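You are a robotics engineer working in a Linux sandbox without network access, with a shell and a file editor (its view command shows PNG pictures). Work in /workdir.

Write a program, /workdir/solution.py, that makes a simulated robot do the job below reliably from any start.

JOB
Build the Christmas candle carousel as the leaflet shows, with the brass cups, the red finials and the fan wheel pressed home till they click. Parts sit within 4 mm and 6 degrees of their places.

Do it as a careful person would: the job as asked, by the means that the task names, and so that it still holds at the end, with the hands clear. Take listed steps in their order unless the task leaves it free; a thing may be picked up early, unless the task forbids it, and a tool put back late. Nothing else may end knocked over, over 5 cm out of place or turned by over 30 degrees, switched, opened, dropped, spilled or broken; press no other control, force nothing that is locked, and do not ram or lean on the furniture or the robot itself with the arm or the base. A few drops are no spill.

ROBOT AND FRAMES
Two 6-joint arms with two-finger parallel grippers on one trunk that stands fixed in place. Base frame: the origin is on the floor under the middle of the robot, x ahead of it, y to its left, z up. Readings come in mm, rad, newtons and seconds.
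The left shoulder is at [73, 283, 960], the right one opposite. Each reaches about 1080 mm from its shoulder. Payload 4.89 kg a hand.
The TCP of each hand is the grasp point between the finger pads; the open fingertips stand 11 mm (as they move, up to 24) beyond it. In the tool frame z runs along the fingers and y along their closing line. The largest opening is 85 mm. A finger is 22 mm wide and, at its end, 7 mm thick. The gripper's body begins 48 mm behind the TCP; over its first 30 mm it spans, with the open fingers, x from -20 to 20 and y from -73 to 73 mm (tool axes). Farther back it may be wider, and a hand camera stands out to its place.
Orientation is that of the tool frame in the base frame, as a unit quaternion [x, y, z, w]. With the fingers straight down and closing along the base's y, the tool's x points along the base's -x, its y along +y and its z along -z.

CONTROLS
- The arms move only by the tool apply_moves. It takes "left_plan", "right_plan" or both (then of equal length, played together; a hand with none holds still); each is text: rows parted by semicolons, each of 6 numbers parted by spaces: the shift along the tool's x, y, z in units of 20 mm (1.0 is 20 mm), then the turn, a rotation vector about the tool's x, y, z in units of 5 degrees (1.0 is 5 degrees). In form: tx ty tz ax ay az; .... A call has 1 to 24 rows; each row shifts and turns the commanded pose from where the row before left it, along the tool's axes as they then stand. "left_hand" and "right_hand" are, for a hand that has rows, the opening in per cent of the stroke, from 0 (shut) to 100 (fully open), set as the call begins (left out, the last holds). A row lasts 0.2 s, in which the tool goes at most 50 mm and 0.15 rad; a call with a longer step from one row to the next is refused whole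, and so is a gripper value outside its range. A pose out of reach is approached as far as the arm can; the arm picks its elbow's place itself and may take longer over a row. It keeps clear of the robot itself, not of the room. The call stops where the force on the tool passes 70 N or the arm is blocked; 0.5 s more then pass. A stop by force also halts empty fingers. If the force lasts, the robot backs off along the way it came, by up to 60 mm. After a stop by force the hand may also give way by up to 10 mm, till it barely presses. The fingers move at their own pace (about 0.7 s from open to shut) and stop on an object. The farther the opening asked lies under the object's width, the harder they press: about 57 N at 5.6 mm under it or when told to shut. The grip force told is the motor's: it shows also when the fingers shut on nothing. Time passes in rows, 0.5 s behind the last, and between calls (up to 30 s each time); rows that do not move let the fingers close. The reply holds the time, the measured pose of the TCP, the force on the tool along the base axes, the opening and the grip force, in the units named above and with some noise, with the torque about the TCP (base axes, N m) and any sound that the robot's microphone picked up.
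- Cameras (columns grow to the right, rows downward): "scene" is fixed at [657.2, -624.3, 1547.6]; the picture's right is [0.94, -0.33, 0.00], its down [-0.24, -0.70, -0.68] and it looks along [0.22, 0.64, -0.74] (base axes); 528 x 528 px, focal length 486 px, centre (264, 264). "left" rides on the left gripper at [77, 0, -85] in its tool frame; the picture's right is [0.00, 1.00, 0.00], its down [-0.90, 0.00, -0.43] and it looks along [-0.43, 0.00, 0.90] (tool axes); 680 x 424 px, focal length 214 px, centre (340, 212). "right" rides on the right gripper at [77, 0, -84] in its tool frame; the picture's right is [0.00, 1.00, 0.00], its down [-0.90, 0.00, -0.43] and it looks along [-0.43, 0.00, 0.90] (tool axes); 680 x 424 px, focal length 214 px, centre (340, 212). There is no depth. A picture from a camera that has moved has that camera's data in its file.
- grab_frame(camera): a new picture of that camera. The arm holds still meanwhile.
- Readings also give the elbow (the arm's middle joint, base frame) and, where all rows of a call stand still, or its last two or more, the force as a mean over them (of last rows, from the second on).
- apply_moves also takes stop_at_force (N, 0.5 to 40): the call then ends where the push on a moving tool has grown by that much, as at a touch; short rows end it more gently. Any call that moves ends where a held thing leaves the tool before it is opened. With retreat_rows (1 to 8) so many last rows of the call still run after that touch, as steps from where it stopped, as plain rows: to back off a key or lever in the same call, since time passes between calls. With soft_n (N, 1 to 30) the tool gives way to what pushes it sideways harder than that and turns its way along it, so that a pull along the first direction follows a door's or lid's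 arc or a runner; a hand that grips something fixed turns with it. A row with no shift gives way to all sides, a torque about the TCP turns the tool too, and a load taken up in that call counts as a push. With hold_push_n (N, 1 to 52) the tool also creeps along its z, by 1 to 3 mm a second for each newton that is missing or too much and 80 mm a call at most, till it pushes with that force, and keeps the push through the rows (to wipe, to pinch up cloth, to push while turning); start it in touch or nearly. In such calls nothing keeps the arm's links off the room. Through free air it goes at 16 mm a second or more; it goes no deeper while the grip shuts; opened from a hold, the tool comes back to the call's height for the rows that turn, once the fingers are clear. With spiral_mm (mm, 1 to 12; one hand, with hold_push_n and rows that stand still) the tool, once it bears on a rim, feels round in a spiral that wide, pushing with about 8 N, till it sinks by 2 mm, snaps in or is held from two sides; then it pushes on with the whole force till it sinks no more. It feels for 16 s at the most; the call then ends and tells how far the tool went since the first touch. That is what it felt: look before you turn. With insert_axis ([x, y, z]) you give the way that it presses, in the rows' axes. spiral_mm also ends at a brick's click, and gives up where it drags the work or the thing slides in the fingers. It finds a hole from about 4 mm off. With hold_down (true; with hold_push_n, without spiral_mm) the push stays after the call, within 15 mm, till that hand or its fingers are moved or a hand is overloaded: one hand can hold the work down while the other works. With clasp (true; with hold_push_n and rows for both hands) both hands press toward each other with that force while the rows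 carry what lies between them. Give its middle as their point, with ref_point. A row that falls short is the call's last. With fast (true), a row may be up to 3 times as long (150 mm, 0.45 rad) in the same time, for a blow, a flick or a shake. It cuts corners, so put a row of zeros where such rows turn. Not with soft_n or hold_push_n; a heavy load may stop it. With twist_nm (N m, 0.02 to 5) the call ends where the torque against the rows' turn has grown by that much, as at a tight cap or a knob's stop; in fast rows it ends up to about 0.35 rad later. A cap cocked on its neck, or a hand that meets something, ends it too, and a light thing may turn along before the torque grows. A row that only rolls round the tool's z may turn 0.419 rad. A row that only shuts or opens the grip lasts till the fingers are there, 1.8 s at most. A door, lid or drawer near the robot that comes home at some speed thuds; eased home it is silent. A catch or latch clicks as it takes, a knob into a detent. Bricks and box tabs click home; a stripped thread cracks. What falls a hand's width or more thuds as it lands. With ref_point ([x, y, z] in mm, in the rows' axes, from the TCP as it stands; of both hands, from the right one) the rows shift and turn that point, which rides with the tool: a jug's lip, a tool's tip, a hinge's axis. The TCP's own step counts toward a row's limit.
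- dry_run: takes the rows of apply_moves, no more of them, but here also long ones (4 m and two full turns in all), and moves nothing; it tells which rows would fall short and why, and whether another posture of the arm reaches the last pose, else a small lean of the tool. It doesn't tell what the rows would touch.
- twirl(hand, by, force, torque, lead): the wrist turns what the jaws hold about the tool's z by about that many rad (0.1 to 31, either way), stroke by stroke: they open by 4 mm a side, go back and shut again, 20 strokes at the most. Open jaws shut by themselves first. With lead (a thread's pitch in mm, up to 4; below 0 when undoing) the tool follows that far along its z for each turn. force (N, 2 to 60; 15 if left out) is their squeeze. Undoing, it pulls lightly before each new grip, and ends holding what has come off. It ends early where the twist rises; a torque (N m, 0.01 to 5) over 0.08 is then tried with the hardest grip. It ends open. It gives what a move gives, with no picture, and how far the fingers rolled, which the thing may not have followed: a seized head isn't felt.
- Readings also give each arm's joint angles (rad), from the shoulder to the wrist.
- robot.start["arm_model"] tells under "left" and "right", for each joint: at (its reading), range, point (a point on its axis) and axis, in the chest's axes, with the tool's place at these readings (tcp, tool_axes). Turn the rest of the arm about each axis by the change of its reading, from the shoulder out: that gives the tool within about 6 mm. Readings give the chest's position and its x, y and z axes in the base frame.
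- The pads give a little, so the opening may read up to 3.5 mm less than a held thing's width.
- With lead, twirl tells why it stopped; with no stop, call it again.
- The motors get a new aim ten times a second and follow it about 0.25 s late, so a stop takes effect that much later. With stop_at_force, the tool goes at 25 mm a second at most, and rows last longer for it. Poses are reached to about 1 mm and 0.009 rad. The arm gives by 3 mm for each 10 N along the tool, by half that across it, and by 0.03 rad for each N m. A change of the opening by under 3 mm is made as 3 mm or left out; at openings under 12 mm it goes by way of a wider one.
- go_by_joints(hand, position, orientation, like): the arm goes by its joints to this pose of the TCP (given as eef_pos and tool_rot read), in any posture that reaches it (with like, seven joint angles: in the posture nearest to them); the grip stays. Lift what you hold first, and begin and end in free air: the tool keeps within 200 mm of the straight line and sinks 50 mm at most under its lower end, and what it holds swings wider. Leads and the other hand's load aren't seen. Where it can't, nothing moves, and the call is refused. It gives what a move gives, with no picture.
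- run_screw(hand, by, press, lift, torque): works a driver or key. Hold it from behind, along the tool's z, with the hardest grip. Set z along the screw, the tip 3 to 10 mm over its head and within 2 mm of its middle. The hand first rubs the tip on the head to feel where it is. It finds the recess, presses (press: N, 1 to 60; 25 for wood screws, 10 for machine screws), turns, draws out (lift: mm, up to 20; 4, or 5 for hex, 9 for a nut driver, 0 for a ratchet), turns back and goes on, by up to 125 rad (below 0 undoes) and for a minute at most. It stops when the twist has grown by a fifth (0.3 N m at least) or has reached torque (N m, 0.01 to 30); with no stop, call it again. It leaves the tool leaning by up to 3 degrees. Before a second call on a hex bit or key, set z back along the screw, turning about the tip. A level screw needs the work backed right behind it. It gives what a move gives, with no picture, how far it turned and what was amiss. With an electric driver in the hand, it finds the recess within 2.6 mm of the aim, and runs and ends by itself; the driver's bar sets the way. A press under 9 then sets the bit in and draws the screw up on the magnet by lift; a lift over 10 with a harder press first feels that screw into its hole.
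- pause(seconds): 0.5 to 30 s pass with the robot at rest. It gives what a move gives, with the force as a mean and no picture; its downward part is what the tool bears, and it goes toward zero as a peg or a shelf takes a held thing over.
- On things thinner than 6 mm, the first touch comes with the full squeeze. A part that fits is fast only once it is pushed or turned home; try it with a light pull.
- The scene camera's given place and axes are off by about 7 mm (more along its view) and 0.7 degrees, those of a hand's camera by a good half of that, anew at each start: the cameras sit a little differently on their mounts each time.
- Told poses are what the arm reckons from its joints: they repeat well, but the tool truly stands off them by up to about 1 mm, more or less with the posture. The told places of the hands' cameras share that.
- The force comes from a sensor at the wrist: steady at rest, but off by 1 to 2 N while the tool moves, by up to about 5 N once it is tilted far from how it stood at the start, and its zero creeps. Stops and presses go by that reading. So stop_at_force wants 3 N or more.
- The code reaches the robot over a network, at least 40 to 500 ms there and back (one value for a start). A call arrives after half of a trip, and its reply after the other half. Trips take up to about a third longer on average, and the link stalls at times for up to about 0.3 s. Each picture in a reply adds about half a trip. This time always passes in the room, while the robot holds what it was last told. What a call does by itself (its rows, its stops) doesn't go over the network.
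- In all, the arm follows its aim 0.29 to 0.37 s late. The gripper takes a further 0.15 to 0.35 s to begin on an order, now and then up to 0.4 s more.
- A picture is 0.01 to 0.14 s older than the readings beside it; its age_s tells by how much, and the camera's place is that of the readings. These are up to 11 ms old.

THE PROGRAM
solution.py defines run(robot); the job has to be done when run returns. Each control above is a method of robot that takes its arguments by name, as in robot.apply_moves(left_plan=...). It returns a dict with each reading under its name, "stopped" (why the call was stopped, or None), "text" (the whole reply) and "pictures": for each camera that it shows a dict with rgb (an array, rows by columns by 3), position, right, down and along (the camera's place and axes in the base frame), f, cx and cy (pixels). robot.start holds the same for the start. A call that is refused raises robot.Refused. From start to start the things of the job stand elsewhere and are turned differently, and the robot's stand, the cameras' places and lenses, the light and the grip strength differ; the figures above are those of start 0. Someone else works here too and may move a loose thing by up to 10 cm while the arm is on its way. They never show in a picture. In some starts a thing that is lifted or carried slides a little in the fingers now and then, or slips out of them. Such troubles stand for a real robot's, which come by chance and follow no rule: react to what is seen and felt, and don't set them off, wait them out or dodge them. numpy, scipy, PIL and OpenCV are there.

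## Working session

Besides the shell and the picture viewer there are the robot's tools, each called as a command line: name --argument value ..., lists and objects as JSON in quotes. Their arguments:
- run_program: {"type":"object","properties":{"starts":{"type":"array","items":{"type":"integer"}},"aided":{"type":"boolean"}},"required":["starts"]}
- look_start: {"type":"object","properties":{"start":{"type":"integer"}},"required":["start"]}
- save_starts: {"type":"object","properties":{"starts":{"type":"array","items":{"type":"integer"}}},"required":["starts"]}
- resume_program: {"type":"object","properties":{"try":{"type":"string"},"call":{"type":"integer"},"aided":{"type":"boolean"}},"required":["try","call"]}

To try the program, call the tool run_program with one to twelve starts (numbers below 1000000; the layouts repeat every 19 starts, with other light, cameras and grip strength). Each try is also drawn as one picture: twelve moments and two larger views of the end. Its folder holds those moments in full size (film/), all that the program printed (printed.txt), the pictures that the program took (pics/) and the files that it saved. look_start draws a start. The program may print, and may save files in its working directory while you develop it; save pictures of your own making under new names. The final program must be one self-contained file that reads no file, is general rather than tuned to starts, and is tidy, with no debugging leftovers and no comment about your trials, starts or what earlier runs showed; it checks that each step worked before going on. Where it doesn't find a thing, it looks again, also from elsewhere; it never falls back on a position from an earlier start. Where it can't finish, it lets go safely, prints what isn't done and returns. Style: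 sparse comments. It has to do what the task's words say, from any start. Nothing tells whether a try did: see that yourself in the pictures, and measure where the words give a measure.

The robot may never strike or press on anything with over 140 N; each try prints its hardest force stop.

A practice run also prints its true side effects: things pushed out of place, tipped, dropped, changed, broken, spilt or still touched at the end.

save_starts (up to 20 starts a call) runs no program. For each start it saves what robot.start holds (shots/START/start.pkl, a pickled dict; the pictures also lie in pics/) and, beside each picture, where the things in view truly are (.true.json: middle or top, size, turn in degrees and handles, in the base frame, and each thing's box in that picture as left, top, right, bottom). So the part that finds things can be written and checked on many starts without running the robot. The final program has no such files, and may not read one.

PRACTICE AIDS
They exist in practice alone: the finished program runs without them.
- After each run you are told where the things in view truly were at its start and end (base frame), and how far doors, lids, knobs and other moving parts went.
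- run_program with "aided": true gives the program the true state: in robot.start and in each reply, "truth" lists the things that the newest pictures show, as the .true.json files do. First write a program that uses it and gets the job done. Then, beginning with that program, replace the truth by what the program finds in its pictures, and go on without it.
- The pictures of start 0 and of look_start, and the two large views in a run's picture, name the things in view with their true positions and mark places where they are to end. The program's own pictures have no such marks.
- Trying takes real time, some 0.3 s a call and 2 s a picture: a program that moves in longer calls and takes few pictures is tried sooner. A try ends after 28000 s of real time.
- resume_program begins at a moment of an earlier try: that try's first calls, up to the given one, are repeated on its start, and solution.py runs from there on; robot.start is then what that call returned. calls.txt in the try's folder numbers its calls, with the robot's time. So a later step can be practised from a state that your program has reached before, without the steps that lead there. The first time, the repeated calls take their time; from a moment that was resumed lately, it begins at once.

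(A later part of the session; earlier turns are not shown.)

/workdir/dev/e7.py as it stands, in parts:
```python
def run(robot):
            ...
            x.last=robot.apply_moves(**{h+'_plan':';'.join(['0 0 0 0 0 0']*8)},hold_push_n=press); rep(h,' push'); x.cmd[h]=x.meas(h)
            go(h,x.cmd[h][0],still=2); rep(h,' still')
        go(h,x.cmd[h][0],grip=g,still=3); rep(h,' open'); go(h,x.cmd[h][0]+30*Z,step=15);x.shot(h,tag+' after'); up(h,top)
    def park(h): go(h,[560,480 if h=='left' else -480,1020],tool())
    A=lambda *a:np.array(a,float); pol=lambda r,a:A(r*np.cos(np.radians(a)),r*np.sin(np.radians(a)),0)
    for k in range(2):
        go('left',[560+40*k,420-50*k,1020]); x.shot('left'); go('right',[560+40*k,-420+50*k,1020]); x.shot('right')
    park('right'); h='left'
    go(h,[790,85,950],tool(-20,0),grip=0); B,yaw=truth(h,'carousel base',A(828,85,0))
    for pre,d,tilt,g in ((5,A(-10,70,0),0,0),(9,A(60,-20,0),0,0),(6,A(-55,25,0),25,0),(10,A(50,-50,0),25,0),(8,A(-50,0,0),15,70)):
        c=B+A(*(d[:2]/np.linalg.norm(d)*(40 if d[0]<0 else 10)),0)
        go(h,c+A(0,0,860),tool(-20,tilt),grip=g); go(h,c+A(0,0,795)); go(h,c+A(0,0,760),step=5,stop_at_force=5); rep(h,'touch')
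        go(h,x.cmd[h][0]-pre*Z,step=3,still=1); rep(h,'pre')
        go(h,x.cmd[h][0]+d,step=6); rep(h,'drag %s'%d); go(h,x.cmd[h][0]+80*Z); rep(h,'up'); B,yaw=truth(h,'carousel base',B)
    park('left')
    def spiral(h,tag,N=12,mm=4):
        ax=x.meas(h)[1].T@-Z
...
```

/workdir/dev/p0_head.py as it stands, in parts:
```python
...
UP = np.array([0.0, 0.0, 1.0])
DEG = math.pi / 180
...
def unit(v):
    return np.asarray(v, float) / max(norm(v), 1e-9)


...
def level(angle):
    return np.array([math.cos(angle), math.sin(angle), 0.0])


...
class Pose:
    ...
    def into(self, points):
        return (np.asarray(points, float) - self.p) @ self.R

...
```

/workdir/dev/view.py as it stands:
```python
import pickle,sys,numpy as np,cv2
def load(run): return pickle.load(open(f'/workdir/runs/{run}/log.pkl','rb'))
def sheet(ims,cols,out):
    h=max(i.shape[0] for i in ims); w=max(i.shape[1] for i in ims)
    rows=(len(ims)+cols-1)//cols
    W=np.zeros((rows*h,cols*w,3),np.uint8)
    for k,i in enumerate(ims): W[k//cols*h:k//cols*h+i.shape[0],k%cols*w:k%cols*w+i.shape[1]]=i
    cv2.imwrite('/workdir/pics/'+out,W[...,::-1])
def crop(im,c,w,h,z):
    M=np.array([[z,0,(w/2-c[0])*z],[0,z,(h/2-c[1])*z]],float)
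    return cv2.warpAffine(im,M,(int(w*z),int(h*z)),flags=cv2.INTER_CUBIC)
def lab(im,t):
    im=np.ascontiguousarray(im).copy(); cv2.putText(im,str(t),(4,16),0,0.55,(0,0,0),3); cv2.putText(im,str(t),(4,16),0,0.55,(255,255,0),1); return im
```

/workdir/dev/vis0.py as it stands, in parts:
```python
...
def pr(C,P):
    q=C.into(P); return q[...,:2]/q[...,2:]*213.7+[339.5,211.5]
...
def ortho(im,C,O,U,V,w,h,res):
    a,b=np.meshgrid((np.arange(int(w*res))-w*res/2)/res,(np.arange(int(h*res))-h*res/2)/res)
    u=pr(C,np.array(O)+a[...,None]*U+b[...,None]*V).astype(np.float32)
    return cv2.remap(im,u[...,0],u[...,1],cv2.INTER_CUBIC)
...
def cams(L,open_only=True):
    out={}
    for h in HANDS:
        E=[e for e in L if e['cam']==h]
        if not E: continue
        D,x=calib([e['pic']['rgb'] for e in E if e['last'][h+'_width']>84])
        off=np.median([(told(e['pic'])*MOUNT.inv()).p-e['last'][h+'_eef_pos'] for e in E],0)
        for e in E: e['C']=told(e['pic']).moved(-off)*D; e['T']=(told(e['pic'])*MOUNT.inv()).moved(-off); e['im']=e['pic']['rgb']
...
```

```bash
cd /workdir; grep -v fine runs/009_start4/exp.txt | cut -c1-260 | sed "s/'name': //; s/'centre': //; s/stopped in row//; s/'the right tool went since the first touch'//; s/'the left tool went since the first touch'//; s/ hand): the force//; s/, 'tilt': 0//; s/carousel //"
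```

```text
truth {'base', [828.0, 85.0, 750.0], 'yaw': -88.0}
touch [822.4 123.7 784. ] F [-0.4, -0.2, 0.7] w 0.0 t 19.4  5 (left  
pre [822.4 123.7 783.9] F [-2.9, 0.7, 10.5] w 0.0 t 20.9  
drag [-10.  70.   0.] [812.7 191.2 784. ] F [1.4, -7.3, 9.1] w 0.0 t 24.2  
up [812.5 193.5 859.3] F [-1.1, 0.0, -0.7] w 0.0 t 25.5  
truth {'base', [863.0, 140.0, 750.0], 'yaw': -102.0}
touch [872.5 137.1 783.8] F [-0.2, 0.0, 1.0] w 0.0 t 30.4  4 (left  
pre [872.5 137.1 783.8] F [-6.0, 1.5, 16.8] w 0.0 t 32.1  
drag [ 60. -20.   0.] [931.1 118.3 783.9] F [-6.4, 2.8, 14.7] w 0.0 t 35.2  
short [932.5 117.1 854.8] [930.2 118.2 825.1]
up [930.2 118.2 825.1] F [-0.9, 0.2, 0.1] w 0.0 t 36.5  
truth {'base', [921.0, 122.0, 750.0], 'yaw': -102.0}
touch [884.7 139.1 786.2] F [-0.2, 0.9, 0.8] w 0.0 t 41.6  4 (left  
pre [884.5 139.1 786.2] F [-2.3, 1.0, 10.3] w 0.0 t 43.1  
drag [-55.  25.   0.] [830.8 162.2 786.2] F [3.6, -0.5, 9.5] w 0.0 t 46.2  
up [828.5 163.1 860.2] F [-0.6, 1.0, -0.5] w 0.0 t 47.6  
truth {'base', [868.0, 142.0, 750.0], 'yaw': -105.0}
touch [873.8 133.9 786.3] F [-0.7, 0.6, 0.9] w 0.0 t 52.3  4 (left  
pre [873.7 133.9 786.2] F [-6.5, 0.7, 17.6] w 0.0 t 54.2  
drag [ 50. -50.   0.] [925.   86.6 786.3] F [-3.0, 5.8, 17.7] w 0.0 t 57.5  
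up [923.8  84.6 854.9] F [-0.5, 0.4, -0.6] w 0.0 t 58.8  
truth {'base', [919.0, 96.0, 750.0], 'yaw': -107.0}
touch [878.8  96.3 781.2] F [-0.7, 0.1, 1.5] w 59.5 t 63.7  5 (left  
pre [878.8  96.4 780.9] F [-3.9, 1.3, 13.5] w 60.5 t 65.4  
drag [-50.   0.   0.] [831.7  95.3 781. ] F [2.0, 0.4, 12.6] w 60.5 t 68.1  
up [830.   96.  853.9] F [-0.8, 0.4, -1.1] w 59.5 t 69.4  
truth {'base', [872.0, 95.0, 750.0], 'yaw': -107.0}
truth {'turntable', [923.0, -324.0, 831.0], 'yaw': 111.0}
picked turntable [ 923.2 -324.   895.5] F [-1.6, 0.0, 0.7] w 7.5 t 86.9  
truth {'base', [872.0, 95.0, 750.0], 'yaw': -107.0}
-- tt (1.5, 0) want [872.  95. 903.] [873.8  95.4 903.6] F [-0.4, 0.0, 0.4] w 7.5 t 99.8  5 (right 
truth {'base', [872.0, 95.0, 750.0], 'yaw': -107.0}
-- tt (0, 2.5) want [872.  95. 903.] [872.6  97.  903.5] F [-0.1, -0.5, 0.5] w 7.5 t 109.5  5 (right 
truth {'base', [872.0, 95.0, 750.0], 'yaw': -107.0}
-- tt (-2.5, -2.5) want [872.  95. 903.] [869.2  91.7 915.4] F [-0.1, 0.3, 0.3] w 7.5 t 118.5  4 (right 
 spiral tt [869.6  91.2 915.2] F [-2.1, 0.3, 7.2] w 7.5 t 136.0  {: [0.5, -0.6, -0.2]}
 still [869.8  91.1 915.2] F [-2.1, 0.3, 6.9] w 7.5 t 137.3  
short [869.6  91.2 943.2] [870.   91.3 938.4]
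truth {'base', [872.0, 95.0, 750.0], 'yaw': -107.0}
-- tt (0, 0) want [872.  95. 903.] [871.9  94.7 915.1] F [-0.4, 0.1, 1.1] w 7.5 t 146.3  4 (right 
 spiral tt [871.8  95.2 914.8] F [-0.4, -1.5, 6.3] w 7.5 t 163.8  {: [0.0, 0.5, -0.3]}
 still [871.8  95.3 914.8] F [-0.6, -1.1, 6.1] w 7.5 t 165.1  
short [871.8  95.2 942.8] [871.9  96.6 938.5]
truth {'base', [872.0, 95.0, 750.0], 'yaw': -107.0}
-- tt want [872.  95. 903.]
 down [871.4  94.7 914.8] F [-0.2, -0.1, 0.7] w 7.5 t 178.2  4 (right 
 open [871.4  94.7 914.8] F [-0.9, 0.0, 0.3] w 42.8 t 180.5  
short [560, -480, 1020] [ 563.2 -481.9 1020.3]
picked  [698.8 388.1 871.7] F [-1.0, 0.0, 0.8] w 21.5 t 200.7  
truth {'base', [872.0, 95.0, 750.0], 'yaw': -107.0}
-- pillar (1.5, 0) want [895.39 171.5  872.  ] [896.4 171.5 871.9] F [-0.5, -0.3, 0.8] w 21.5 t 216.9  5 (left  
truth {'base', [872.0, 95.0, 750.0], 'yaw': -107.0}
-- pillar (0, 2.5) want [895.39 171.5  872.  ] [895.1 173.9 884.6] F [-1.0, -0.6, 0.7] w 21.5 t 226.7  3 (left  
 spiral pillar [894.9 174.8 882.2] F [-2.4, -1.6, 8.0] w 20.8 t 244.2  {: [-0.2, 0.8, -2.5]}
 still [894.9 174.9 882.2] F [-2.1, -1.1, 7.9] w 20.8 t 245.5  
short [894.9 174.8 911.2] [895.3 175.1 905.8]
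truth {'base', [872.0, 96.0, 750.0], 'yaw': -107.0}
-- pillar (-2.5, -2.5) want [895.39 172.5  872.  ] [892.9 170.  882. ] F [-0.8, -0.1, 0.5] w 20.8 t 254.6  4 (left  
 spiral pillar [893.3 170.5 880.1] F [-2.4, -1.2, 7.0] w 20.8 t 272.1  {: [0.3, 0.4, -2.1]}
 still [893.4 170.6 880.1] F [-2.2, -1.0, 6.9] w 20.8 t 273.4  
short [893.3 170.5 909.1] [893.  170.6 904.1]
truth {'base', [872.0, 96.0, 750.0], 'yaw': -107.0}
short [np.float64(895.389736377819), np.float64(172.50438047704284), 1030] [ 890.9  170.8 1029.5]
-- pillar want [895.39 172.5  872.  ]
 down [895.6 172.7 869.3] F [-0.6, -0.4, -0.1] w 20.8 t 287.8  
 open [895.6 172.6 869.3] F [-0.7, -0.1, 0.0] w 42.5 t 289.9  
short [np.float64(895.389736377819), np.float64(172.50438047704284), 1030] [ 894.4  172.7 1019.6]
truth {'fir tree', [770.0, 464.0, 772.0], 'yaw': 129.0}
picked fir tree [769.8 463.3 776.8] F [-0.8, 0.9, 0.2] w 26.5 t 309.2  
truth {'turntable', [889.0, 110.0, 847.0], 'yaw': 140.0, 'tilt': 17}
-- tree (1.5, 0) want [837.53 102.08 807.  ] [838.8 102.1 812.7] F [-0.6, 0.7, 0.4] w 26.5 t 324.5  4 (left  
 spiral tree [837.5 105.3 803.8] F [-0.7, 0.6, 0.6] w 26.5 t 329.8  2 (left hand): it sank an {: [-1.2, 3.2, -8.7]}
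 still [837.6 105.3 803.8] F [-0.4, 0.5, 0.7] w 26.5 t 331.1  
truth {'base', [872.0, 96.0, 750.0], 'yaw': -107.0}
-- tree (0, 2.5) want [837.53 102.08 807.  ] [837.8 104.7 804.2] F [-0.8, 0.6, 1.5] w 26.5 t 340.0  
truth {'base', [872.0, 96.0, 750.0], 'yaw': -107.0}
-- tree (0, 0) want [837.53 102.08 807.  ] [837.7 101.6 812.3] F [-0.1, 1.1, 0.6] w 26.5 t 348.9  4 (left  
 spiral tree [836.9 102.6 804.5] F [-0.7, 1.5, 0.2] w 26.0 t 355.9  2 (left hand): it sank an {: [-0.5, 0.9, -7.8]}
 still [836.9 102.7 804.4] F [-0.2, 1.2, 0.1] w 26.0 t 357.2  
truth {'base', [871.0, 96.0, 750.0], 'yaw': -107.0}
```

```bash
cd /workdir/dev; python3 - <<'E'
from vis0 import *
L=load('006_start4'); cams(L)
print([(i,e['cam'][0],e['tag']) for i,e in enumerate(L)])
L7=load('007_start4'); L2=load('002_start4')
print([(i,e['cam'][0],e['tag']) for i,e in enumerate(L2)])
ims=[]
for e in L:
    if e['tag'].startswith('grip'):
        l=e['last']; T=Pose(l['right_eef_pos'],Rotation.from_quat(l['right_tool_rot']).as_matrix()); v=T.into(e['C'].p)
        U=T.R[:,0] if abs(v[1])>abs(v[0]) else T.R[:,1]
        im=ortho(e['im'],e['C'],T.p-T.R[:,2]*70,U,T.R[:,2],240,220,2); im=(255*(im/255.)**.5).astype(np.uint8)
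        for a in range(-100,101,20):
            for z in range(-180,41,20): cv2.circle(im,(int((a+120)*2),int((z+180)*2)),1,(255,0,0) if a*z else (0,0,255),-1)
        ims.append(lab(im,'%s %s w%.0f'%(e['tag'],np.round(v),l['right_width'])))
sheet(ims,2,'a.png')
E
```

```text
[(0, 'l', ''), (1, 'r', ''), (2, 'l', ''), (3, 'r', ''), (4, 'l', ''), (5, 'r', ''), (6, 'l', 'grip55'), (7, 'l', 'grip-35'), (8, 'l', 'grip-35'), (9, 'l', 'grip55'), (10, 'r', 'tt held'), (11, 'l', 'tt'), (12, 'l', 'tt'), (13, 'l', 'tt'), (14, 'r', 'candle held'), (15, 'l', 'candle'), (16, 'l', 'candle'), (17, 'r', 'cup held'), (18, 'l', 'cup'), (19, 'l', 'cup'), (20, 'l', 'cup'), (21, 'l', 'cup'), (22, 'r', 'finial held'), (23, 'l', 'finial'), (24, 'l', 'finial'), (25, 'l', 'pillar held'), (26, 'r', 'pillar'), (27, 'r', 'pillar'), (28, 'l', 'fan held'), (29, 'r', 'fan'), (30, 'r', 'fan'), (31, 'r', 'fan'), (32, 'r', 'bar')]
[(0, 's', ''), (1, 'l', 'over'), (2, 'l', 'leaflet'), (3, 'l', 'leaflet'), (4, 'l', 'leaflet'), (5, 'l', 'leaflet'), (6, 'l', 'base'), (7, 'l', 'fan'), (8, 'l', 'fan'), (9, 'l', 'tree side'), (10, 'l', 'pillar side'), (11, 'r', 'cup side'), (12, 'r', 'finial side'), (13, 'r', 'star side'), (14, 'r', 'finial top'), (15, 'r', 'cup top'), (16, 'r', 'candles'), (17, 'r', 'turntable'), (18, 'r', 'turntable')]
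```

View /workdir/pics/a.png

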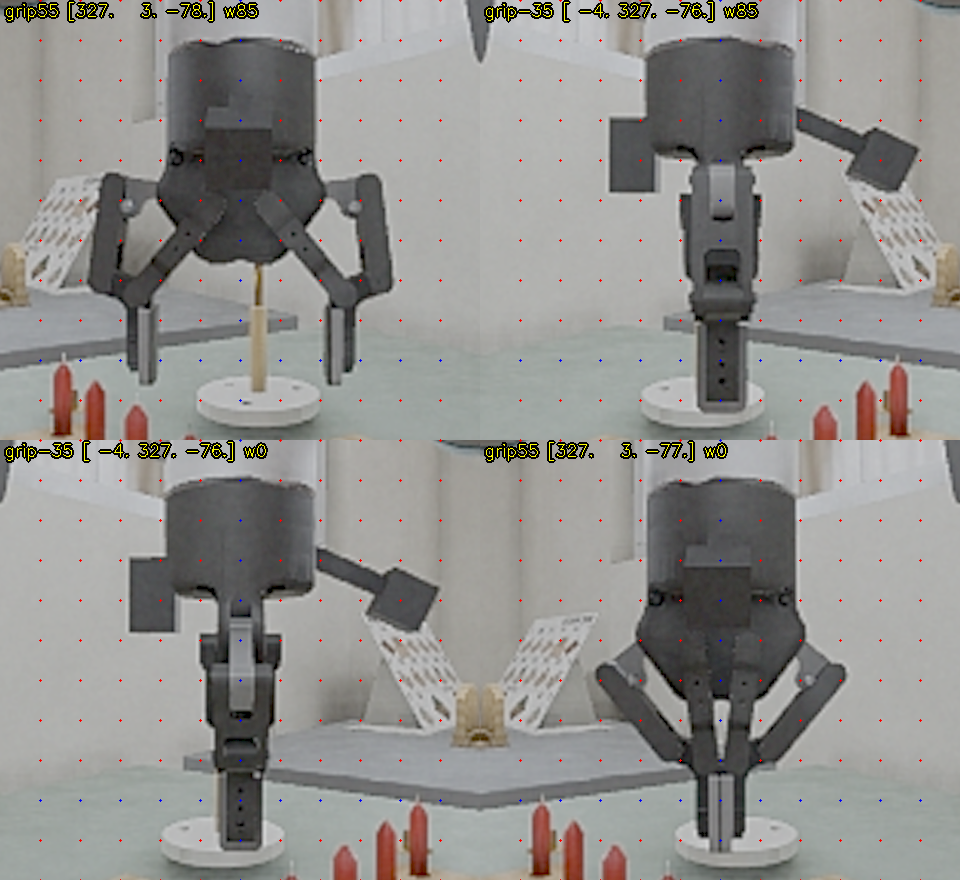

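```bash
cd /workdir/dev; python3 - <<'E'
from vis0 import *
L=load('002_start4'); cams(L); L6=load('006_start4'); cams(L6)
def grid(im,res,st=10):
    im=(255*(im/255.)**.8).astype(np.uint8); h,w=im.shape[:2]
    for a in range(-100,101,st):
        for b in range(-100,101,st): cv2.circle(im,(int(a*res+w/2),int(b*res+h/2)),1,(0,0,255) if a*b else (255,0,0),-1)
    return im
X,Y=np.eye(3)[:2]; ims=[]
for i in (7,8): ims.append(lab(grid(ortho(L[i]['im'],L[i]['C'],[918.3,332.8,752],X,-Y,210,210,2.1),2.1),np.round(L[i]['C'].p-[918,333,752])))
e=L[13]; ims.append(lab(grid(ortho(e['im'],e['C'],[640,-5,770],level(54*DEG),-UP,70,70,6.3),6.3,5),np.round(e['C'].p-[640,-5,770])))
for i in (29,31):
    e=L6[i]; O=np.array(e['last']['left_eef_pos'])-[0,0,40]; U=unit(np.cross(O-e['C'].p,UP)); ims.append(lab(grid(ortho(e['im'],e['C'],O,U,-UP,210,210,2.1),2.1),np.round(e['C'].p-O)))
e=L6[32]; ims.append(lab(grid(ortho(e['im'],e['C'],[690,50,754],X,-Y,210,210,2.1),2.1),np.round(e['C'].p-[690,50,754])))
sheet(ims,3,'a.png')
E
```

```text
(no output)
```

View /workdir/pics/a.png

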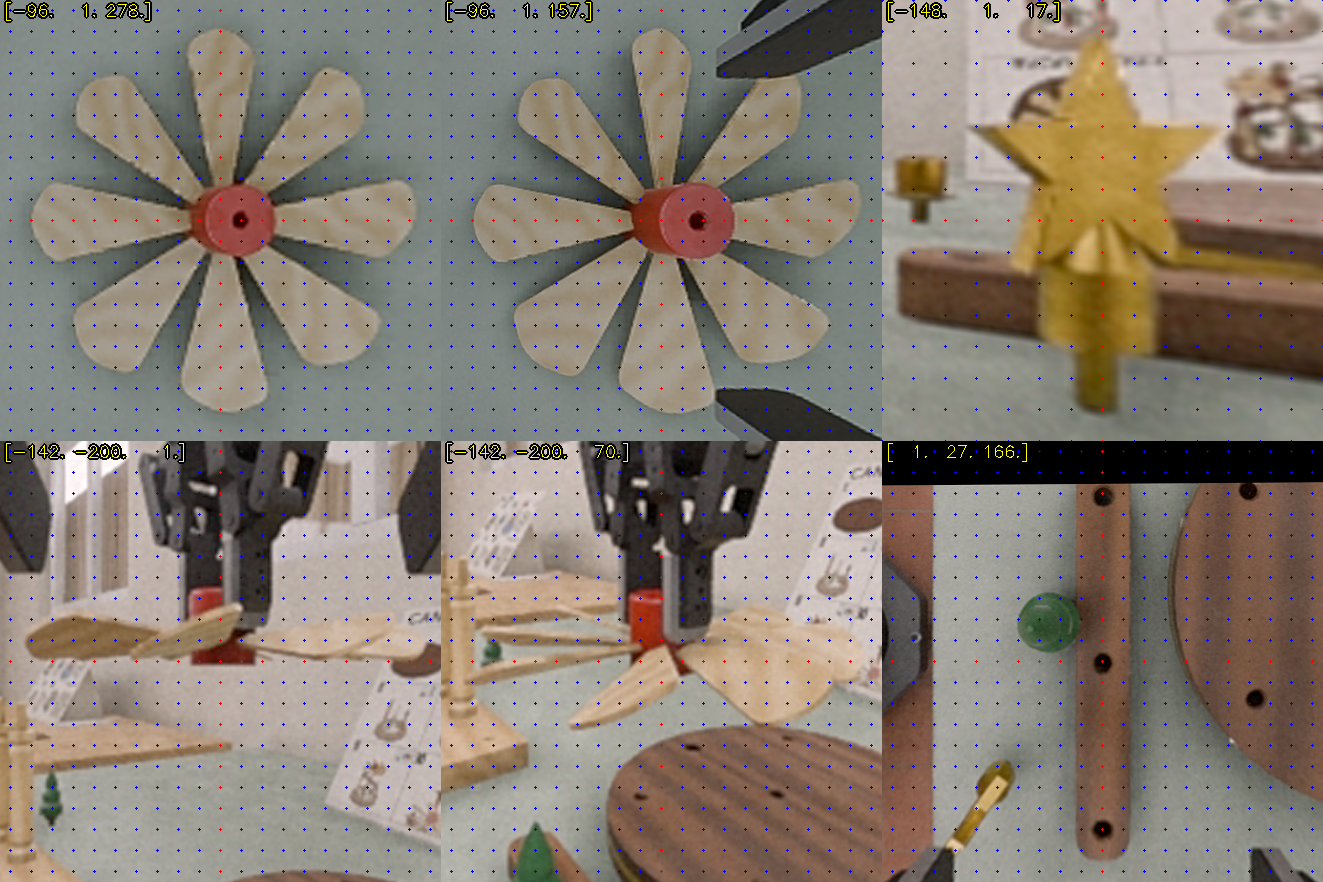

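```bash
cd /workdir/dev; mkdir -p src; cat > src/a_head.py <<'E'
"""Builds the candle carousel in the leaflet's order. Lengths are in mm, angles in rad."""
import itertools
import math

import cv2
import numpy as np
from scipy import ndimage
from scipy.optimize import least_squares
from scipy.spatial import ConvexHull
from scipy.spatial.transform import Rotation

HANDS = ("left", "right")
AHEAD, LEFT, UP = np.eye(3)
DEG = math.pi / 180
TABLE = 740.0


class Trouble(Exception):
    """A step did not work out."""


# ---------------------------------------------------------------- geometry

def norm(v):
    return float(np.linalg.norm(v))


def unit(v):
    return np.asarray(v, float) / max(norm(v), 1e-9)


def turn(rotvec):
    return cv2.Rodrigues(np.asarray(rotvec, float))[0]


def rotvec(R):
    return Rotation.from_matrix(R).as_rotvec()


def spin(angle):
    return turn(UP * angle)


def level(angle):
    return np.array([math.cos(angle), math.sin(angle), 0.0])


def bearing(v):
    return math.atan2(v[1], v[0])


def wrap(angle, period=2 * math.pi):
    return (angle + period / 2) % period - period / 2


def between(a, b):
    return math.acos(np.clip(unit(a) @ unit(b), -1, 1))


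def apart(a, b):
    """Distance seen from above."""
    return math.hypot(a[0] - b[0], a[1] - b[1])


def swing(a, b):
    """The least rotation that takes direction a to direction b."""
    axis = np.cross(a, b)
    if norm(axis) < 1e-9:
        axis = np.cross(a, [0.3, 0.5, 0.8])
    return turn(unit(axis) * between(a, b))


class Pose:
    def __init__(self, p, R=None):
        self.p = np.array(p, float)
        self.R = np.eye(3) if R is None else np.array(R, float)

    def __mul__(self, other):
        return Pose(self.p + self.R @ other.p, self.R @ other.R)

    def inv(self):
        return Pose(-self.p @ self.R, self.R.T)

    def out(self, points):
        return np.asarray(points, float) @ self.R.T + self.p

    def into(self, points):
        return (np.asarray(points, float) - self.p) @ self.R

    def moved(self, shift):
        return Pose(self.p + shift, self.R)

    def turned(self, R, about):
        return Pose(about + R @ (self.p - about), R @ self.R)

    def toward(self, other, share):
        return Pose(self.p + share * (other.p - self.p), self.R @ turn(share * rotvec(self.R.T @ other.R)))

    def angle_to(self, other):
        return norm(rotvec(self.R.T @ other.R))

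    @property
    def axis(self):
        return self.R[:, 2]

    @property
    def tilt(self):
        return between(self.axis, UP)

    @property
    def yaw(self):
        return bearing(self.R[:, 0])


E
cat > src/b_shapes.py <<'E'
# ---------------------------------------------------------------- shapes: lists of (colour, corners of a convex piece)

def circle(radius, count):
    angles = np.arange(count) * 2 * math.pi / count
    return np.c_[np.cos(angles), np.sin(angles)] * radius * 2 / (1 + math.cos(math.pi / count))


def slab(outline, *heights):
    return np.array([[x, y, z] for z in heights for x, y in outline], float)


def box(xs, ys, zs):
    return np.array(list(itertools.product(xs, ys, zs)), float)


def lathe(tone, *profile):
    count = 20 if max(r for _, r in profile) < 20 else 72
    return tone, np.vstack([slab(circle(r, count), z) for z, r in profile])


def hole(at, radius):
    return "black", slab(circle(radius, 20), 0) + at


def placed(pieces, pose):
    return [(tone, pose.out(corners)) for tone, corners in pieces]


def skin(hulls, gap):
    """Points on the faces of convex bodies, about gap apart."""
    points = []
    for corners in hulls:
        for a, b, c in corners[ConvexHull(corners, qhull_options="QJ").simplices]:
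            n = int(max(norm(b - a), norm(c - a), norm(c - b)) / gap * 1.4) + 1
            i, j = np.triu_indices(n + 1)
            points.append(a + np.outer(i, b - a) / n + np.outer(j - i, c - a) / n)
    points = np.vstack(list(hulls) + points)
    return points[np.unique(np.round(points / gap), axis=0, return_index=True)[1]]


class Kind:
    """A sort of part. Its frame has the origin at its foot and z along its upright axis.

    holds: (lowest z, highest z, width, z that the pads stay above) of the stretches to grip.
    rests: the tilts in degrees at which it may come to rest. period: the turn about z that
    leaves it looking the same, 0 if round. flat: it is gripped across its y only.
    """

    def __init__(self, name, tone, middle, pieces, holds=(), rests=(0,), period=0, flat=False):
        self.name, self.tone, self.middle, self.pieces = name, tone, np.array([0, 0, middle], float), pieces
        self.holds, self.rests, self.period, self.flat = holds, rests, period * DEG, flat
        solid = [corners for tone, corners in pieces if tone != "black"]
        self.corners = np.vstack(solid)
        self.radius = np.hypot(*self.corners[:, :2].T).max()
        self.height = self.corners[:, 2].max()
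        self.skin = skin(solid, 2.0)
        self.sparse = skin(solid, 6.0)

    def resting(self, at, R, floor):
        """The pose with the middle over a point and the lowest corner on a floor."""
        p = np.array([at[0], at[1], 0]) - R @ self.middle
        p[2] = floor - (self.corners @ R[2]).min()
        return Pose(p, R)


PILLAR_HOLES = [level(a * DEG) * 80 for a in (0, 180)]
CUP_HOLES = [level(a * DEG) * 84 for a in (55, 125, 235, 305)]
TREE_HOLES = [level(a * DEG) * 35 for a in (90, 210, 330)]
BLADE = np.array([[r, s * w, 12 + 0.53 * s * w + dz] for r, w in ((14, 4), (77, 18), (87, 13), (91, 4))
                  for s in (-1, 1) for dz in (-1, 1)])
STAR_ARM = np.array([[x, y, z] for x, z in ((0, 21), (5.3, 7.3), (0, -3), (-5.3, 7.3)) for y in (-3, 3)])
BAR_OUTLINE = np.vstack([circle(13, 24) + [x, 0] for x in (-82, 82)])

BASE = Kind("base", "dark", 14, [lathe("dark", (0, 105), (20, 105)), hole(20 * UP, 4.6)]
            + [hole(p + 20 * UP, 6.6) for p in PILLAR_HOLES] + [hole(p + 20 * UP, 4.6) for p in CUP_HOLES],
            period=180)
TURNTABLE = Kind("turntable", "white", 25, [
    lathe("brass", (0, 3.7), (12, 3.7)), lathe("brass", (12, 15.5), (16, 15.5)), lathe("white", (16, 52), (30, 52)),
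    lathe("wood", (30, 6.5), (100, 6.5)), lathe("brass", (100, 4), (182, 4))]
    + [hole(p + 30 * UP, 4.6) for p in TREE_HOLES],
    holds=[(103, 182, 8, 103), (38, 100, 13, 36)], rests=(0, 18, 108), period=120)
TREE = Kind("tree", "green", 29, [
    lathe("wood", (0, 4), (8, 4)), lathe("dark", (8, 7.7), (15, 7.7)), lathe("green", (15, 13.5), (25, 13.5), (30, 9.5)),
    lathe("green", (30, 10.5), (39, 10.5), (45, 6.5)), lathe("green", (45, 7.5), (51, 7.5), (65, 0.5))],
    holds=[(15, 25, 26.6, 9)], rests=(0, 101, 52))
CUP = Kind("cup", "brass", 18, [
    lathe("brass", (0, 3.8), (10, 3.8)), lathe("brass", (10, 15), (12, 15)), lathe("brass", (12, 10.4), (29, 10.4))],
    holds=[(12, 29, 20.8, 13)], rests=(0, 48, 105, 180))
PILLAR = Kind("pillar", "wood", 68, [
    lathe("wood", (0, 5.7), (13, 5.7)), lathe("wood", (13, 12), (22, 12), (26, 8)),
    lathe("wood", (26, 8), (31, 10), (35, 9)), lathe("wood", (35, 9), (103, 9)),
    lathe("wood", (103, 9), (108, 10), (113, 8)), lathe("wood", (113, 8), (116, 10.7), (123, 10.7)),
    lathe("wood", (123, 3.8), (149, 3.8))],
    holds=[(114, 125, 21.5, 40), (60, 100, 18, 36)], rests=(0, 91))
BAR = Kind("cross bar", "dark", 8, [("dark", slab(BAR_OUTLINE, 0, 14))] + [hole([x, 0, 14], 4.6) for x in (-80, 0, 80)],
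           holds=[(0, 14, 26, -9)], period=180, flat=True)
FINIAL = Kind("finial", "red", 11, [
    lathe("red", (0, 10), (14, 10), (18, 5.5)), lathe("red", (16, 5), (21, 7), (25, 5.5), (27, 2.5))],
    holds=[(0, 14, 20, -9)], rests=(0, 90))
CANDLE = Kind("candle", "red", 34, [lathe("red", (0, 7), (60, 7), (68, 1.5))], holds=[(20, 60, 14, 5)], rests=(0, 90))
FAN = Kind("fan wheel", "red", 20, [lathe("red", (0, 16), (36, 16)), hole(36 * UP, 3.6)]
           + [("wood", BLADE @ spin(k * 45 * DEG).T) for k in range(8)],
           holds=[(10, 36, 32, 21)], rests=(0, 180), period=45)
STAR = Kind("star", "brass", 32, [lathe("brass", (0, 2.8), (10, 2.8)), lathe("brass", (10, 7.5), (22, 7.5), (30, 3))]
            + [("brass", STAR_ARM @ turn(LEFT * k * 72 * DEG).T + 38.7 * UP) for k in range(5)],
            holds=[(31, 56, 6, 31)], rests=(0, 97), period=180, flat=True)
STOCK = {BASE: 1, TURNTABLE: 1, TREE: 3, CUP: 4, PILLAR: 2, BAR: 1, FINIAL: 2, CANDLE: 4, FAN: 1, STAR: 1}


def fingertip(opening):
    """How far the fingertips stand beyond the TCP."""
    return 24.3 - 57.15 + math.sqrt(57.15 ** 2 - (opening / 2 - 5.5) ** 2)


def gripper(opening):
    """Convex hulls in the tool frame: those of the fingers, and those of the rest of the hand."""
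    s, tip = opening / 2, fingertip(opening)
    fingers = [box((-11, 11), (s, s + 7.3), (tip - 38, tip)), box((-7.5, 7.5), (s + 7, s + 13.5), (tip - 40, tip - 6))]
    links = [(s, tip - 38), (s + 27, tip - 39), (s + 33, tip - 47), (62 + 0.13 * opening, -62 - 0.35 * opening),
             (38, -92), (6, -78)]
    linkage = np.array([[x, y, z] for y, z in links for x in (-18, 18)])
    palm = np.vstack([box((-14, 14), (-22, 22), [-48]), box((-20, 20), (-42, 42), (-75, -103))])
    lens = np.array([[x, y, z] for x, z in ((62, -96), (88, -83), (100, -107), (73, -119), (36, -126), (36, -112))
                     for y in (-14, 14)], float)
    body = lathe("", (-101, 38), (-165, 38), (-170, 43), (-240, 43))[1]
    rest = [linkage, linkage * [1, -1, 1], palm, lens, box((-56, -32), (-17, 17), (-122, -84)), body]
    return fingers + [f * [1, -1, 1] for f in fingers], rest


E
cat > tv.py <<'E'
import time; t=time.time()
exec(open('src/a_head.py').read()+open('src/b_shapes.py').read())
print(time.time()-t,[(k.name,len(k.skin),len(k.sparse)) for k in STOCK])
E
python3 tv.py
```

```text
1.1062116622924805 [('base', 21225, 2330), ('turntable', 7602, 833), ('tree', 1359, 135), ('cup', 896, 92), ('pillar', 2911, 328), ('cross bar', 4026, 394), ('finial', 588, 71), ('candle', 962, 94), ('fan wheel', 11219, 1020), ('star', 1017, 61)]
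```

```bash
cd /workdir/dev; cat > data.py <<'E'
import pickle,glob,os,numpy as np
def survey_sets(): return sorted([os.path.basename(p) for p in glob.glob('/workdir/runs/00[45]_start*')],key=lambda s:int(s.split('start')[1]))
NAMES={'carousel base':'base','fir tree':'tree','candle cup':'cup'}
def truths(L):
    out=[]
    for e in L:
        for t in e['rd'].get('truth',[]):
            if not any(o['name']==t['name'] and np.linalg.norm(np.subtract(o['centre'],t['centre']))<3 for o in out): out.append(t)
    return out
E
cat > stats.py <<'E'
import vis0
exec(open('src/a_head.py').read()+open('src/b_shapes.py').read())
from data import *; from view import *
np.set_printoptions(precision=2,suppress=True,linewidth=170)
K={k.name:k for k in STOCK}; acc={}; names=set(); tabs=[]
for run in survey_sets():
    L=load(run); vis0.cams(L); T=truths(L); names|={t['name'] for t in T}; row=[]
    for e in L:
        if e['cam']=='scene': continue
        im=np.log(e['im'].astype(np.float32)+4); C=e['C']; g=np.zeros((424,680),np.uint8)
        for h in sum(gripper(85),[])[:7]:
            P=e['T'].out(h); q=C.into(P); q[:,2]=np.maximum(q[:,2],8); cv2.fillConvexPoly(g,cv2.convexHull((q[:,:2]/q[:,2:]*213.7+[339.5,211.5]).astype(np.int32)),1)
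        g=cv2.dilate(g,np.ones((7,7),np.uint8))>0
        v,u=np.mgrid[:424,:680]; d=np.dstack([(u-339.5)/213.7,(v-211.5)/213.7,np.ones_like(u)])@C.R.T; X=C.p+d*((740-C.p[2])/d[...,2:])
        m=(d[...,2]<0)&(X[...,0]>700)&(X[...,0]<1050)&(abs(X[...,1])<600)&~g
        f=np.dstack([im[...,0]-im[...,1],im[...,2]-im[...,1],im[...,1]]); t=np.median(f[m],0)
        for k in range(3): s=m&(np.hypot(*(f[...,:2]-t[:2]).transpose(2,0,1))<.06); t=np.median(f[s],0)
        row.append(t); f=f-t; acc.setdefault('table',[]).append(f[s][::50])
        fl=(d[...,2]<0)&(X[...,0]<540)&(X[...,0]>450)&~g&(abs(X[...,1])<400); acc.setdefault('floor',[]).append(f[fl][::20])
        for o in T:
            k=K.get(NAMES.get(o['name'],o['name']))
            if k is None or o['tilt']!=0: continue
            P=Pose([*o['centre'][:2],o['foot_top_z'][0]],spin((o['yaw']+(0 if k is not TURNTABLE else -180))*DEG))
            if np.linalg.norm(P.p-C.p)>480 or C.into(P.p)[2]<100: continue
            for tone,c in k.pieces:
                if (k,tone) in((TURNTABLE,'brass'),) and c[:,2].max()<50 or (k is TREE and tone!='green'): continue
                mk=np.zeros((424,680),np.uint8); cv2.fillConvexPoly(mk,cv2.convexHull(np.round(vis0.pr(C,P.out(c))).astype(np.int32)),1)
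                mk=(cv2.erode(mk,np.ones((3,3) if tone=='black' else (5,5),np.uint8))>0)&~g
                acc.setdefault(k.name+':'+tone,[]).append(f[mk][::3])
    row=np.array(row); print(run[4:],np.median(row[::2],0),np.median(row[1::2],0),np.ptp(row[::2],axis=0))
print(names)
for k,v in acc.items():
    v=np.vstack(v)
    if len(v): print('%-18s'%k,len(v),*[np.percentile(v[:,i],[5,25,50,75,95]) for i in range(3)])
pickle.dump({k:np.vstack(v) for k,v in acc.items()},open('tones.pkl','wb'))
E
python3 stats.py
```

```text
start19 [-0.05 -0.09  5.06] [-0.08 -0.05  4.97] [0.   0.01 0.14]
start20 [-0.07 -0.07  4.91] [-0.02 -0.09  4.93] [0.   0.01 0.13]
start21 [-0.06 -0.06  5.02] [-0.09 -0.04  4.91] [0.   0.01 0.17]
start22 [-0.01 -0.1   4.96] [-0.07 -0.06  4.88] [0.   0.01 0.13]
start23 [-0.07 -0.05  5.08] [-0.13 -0.02  4.95] [0.   0.01 0.13]
start24 [-0.08 -0.05  4.91] [-0.08 -0.08  4.98] [0.01 0.01 0.19]
start25 [-0.04 -0.07  5.14] [-0.08 -0.05  5.  ] [0.01 0.01 0.12]
start26 [ 0.   -0.11  4.9 ] [-0.06 -0.06  5.  ] [0.   0.01 0.14]
start27 [-0.08 -0.05  5.11] [-0.07 -0.07  5.09] [0.   0.01 0.21]
start28 [-0.08 -0.06  5.11] [-0.02 -0.1   4.97] [0.01 0.01 0.11]
start29 [-0.07 -0.05  4.93] [-0.09 -0.04  4.92] [0.   0.01 0.13]
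start30 [-0.03 -0.09  5.03] [-0.03 -0.08  4.95] [0.   0.01 0.16]
start31 [-0.08 -0.07  4.96] [-0.05 -0.08  4.91] [0.   0.01 0.2 ]
start32 [-0.07 -0.09  4.96] [-0.06 -0.08  5.  ] [0.   0.01 0.11]
start33 [-0.07 -0.07  5.04] [-0.08 -0.05  4.86] [0.   0.01 0.11]
start34 [-0.1  -0.03  4.98] [-0.07 -0.1   4.98] [0.   0.01 0.1 ]
start35 [-0.08 -0.03  4.98] [-0.1  -0.02  4.98] [0.01 0.01 0.11]
start36 [-0.06 -0.07  5.03] [-0.07 -0.07  5.  ] [0.01 0.01 0.19]
start37 [-0.06 -0.06  4.98] [-0.04 -0.06  5.05] [0.01 0.01 0.14]
{'candle cup', 'pillar', 'finial', 'cross bar', 'turntable', 'carousel base', 'candle', 'fir tree', 'star'}
table              366705 [-0.02 -0.01  0.    0.01  0.02] [-0.03 -0.01  0.    0.01  0.02] [-0.24 -0.06  0.    0.04  0.08]
floor              221231 [0.05 0.38 0.43 0.46 0.49] [-0.22 -0.18 -0.14 -0.11  0.07] [-1.   -0.57 -0.48 -0.41 -0.31]
tree:green         68232 [-0.59 -0.53 -0.47 -0.39 -0.26] [-0.51 -0.46 -0.4  -0.33 -0.22] [-0.87 -0.7  -0.6  -0.5  -0.35]
pillar:wood        179669 [0.16 0.18 0.2  0.22 0.26] [-0.33 -0.25 -0.2  -0.16 -0.11] [-0.22 -0.09 -0.03  0.04  0.12]
star:brass         10482 [0.18 0.23 0.27 0.33 0.48] [-2.26 -1.53 -1.11 -0.68 -0.28] [-0.88 -0.6  -0.49 -0.22  0.15]
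candle:red         46739 [0.28 1.23 1.44 1.54 1.63] [-1.34 -1.02 -0.7  -0.35 -0.14] [-1.89 -1.56 -1.4  -1.22 -0.16]
cross bar:dark     121765 [0.26 0.31 0.34 0.38 0.45] [-0.35 -0.21 -0.16 -0.12 -0.07] [-1.3  -0.65 -0.52 -0.43 -0.32]
cross bar:black    3376 [0.34 0.53 0.73 1.   1.44] [-1.05 -0.64 -0.39 -0.16  0.07] [-3.65 -3.14 -2.52 -1.85 -0.98]
cup:brass          21430 [0.24 0.34 0.41 0.49 0.78] [-2.67 -2.18 -1.6  -0.94 -0.38] [-1.84 -1.03 -0.71 -0.41  0.08]
base:dark          356093 [0.3  0.34 0.36 0.38 0.41] [-0.31 -0.2  -0.17 -0.14 -0.1 ] [-0.96 -0.71 -0.62 -0.55 -0.48]
base:black         3573 [0.37 0.53 0.74 1.05 1.47] [-1.04 -0.64 -0.38 -0.17  0.07] [-3.66 -3.11 -2.4  -1.61 -0.97]
turntable:white    96173 [0.07 0.08 0.08 0.09 0.22] [-0.22  0.03  0.04  0.04  0.05] [-0.14  0.16  0.21  0.25  0.28]
turntable:wood     7652 [0.19 0.21 0.23 0.26 0.3 ] [-0.51 -0.33 -0.28 -0.22 -0.17] [-0.41 -0.17 -0.09 -0.04  0.04]
turntable:brass    7490 [0.21 0.32 0.37 0.42 0.48] [-2.7  -2.21 -1.8  -1.24 -0.41] [-0.85 -0.69 -0.61 -0.52 -0.17]
turntable:black    1293 [0.06 0.08 0.09 0.1  0.19] [-0.16 -0.01  0.02  0.03  0.05] [-1.07 -0.68 -0.42 -0.09  0.2 ]
```

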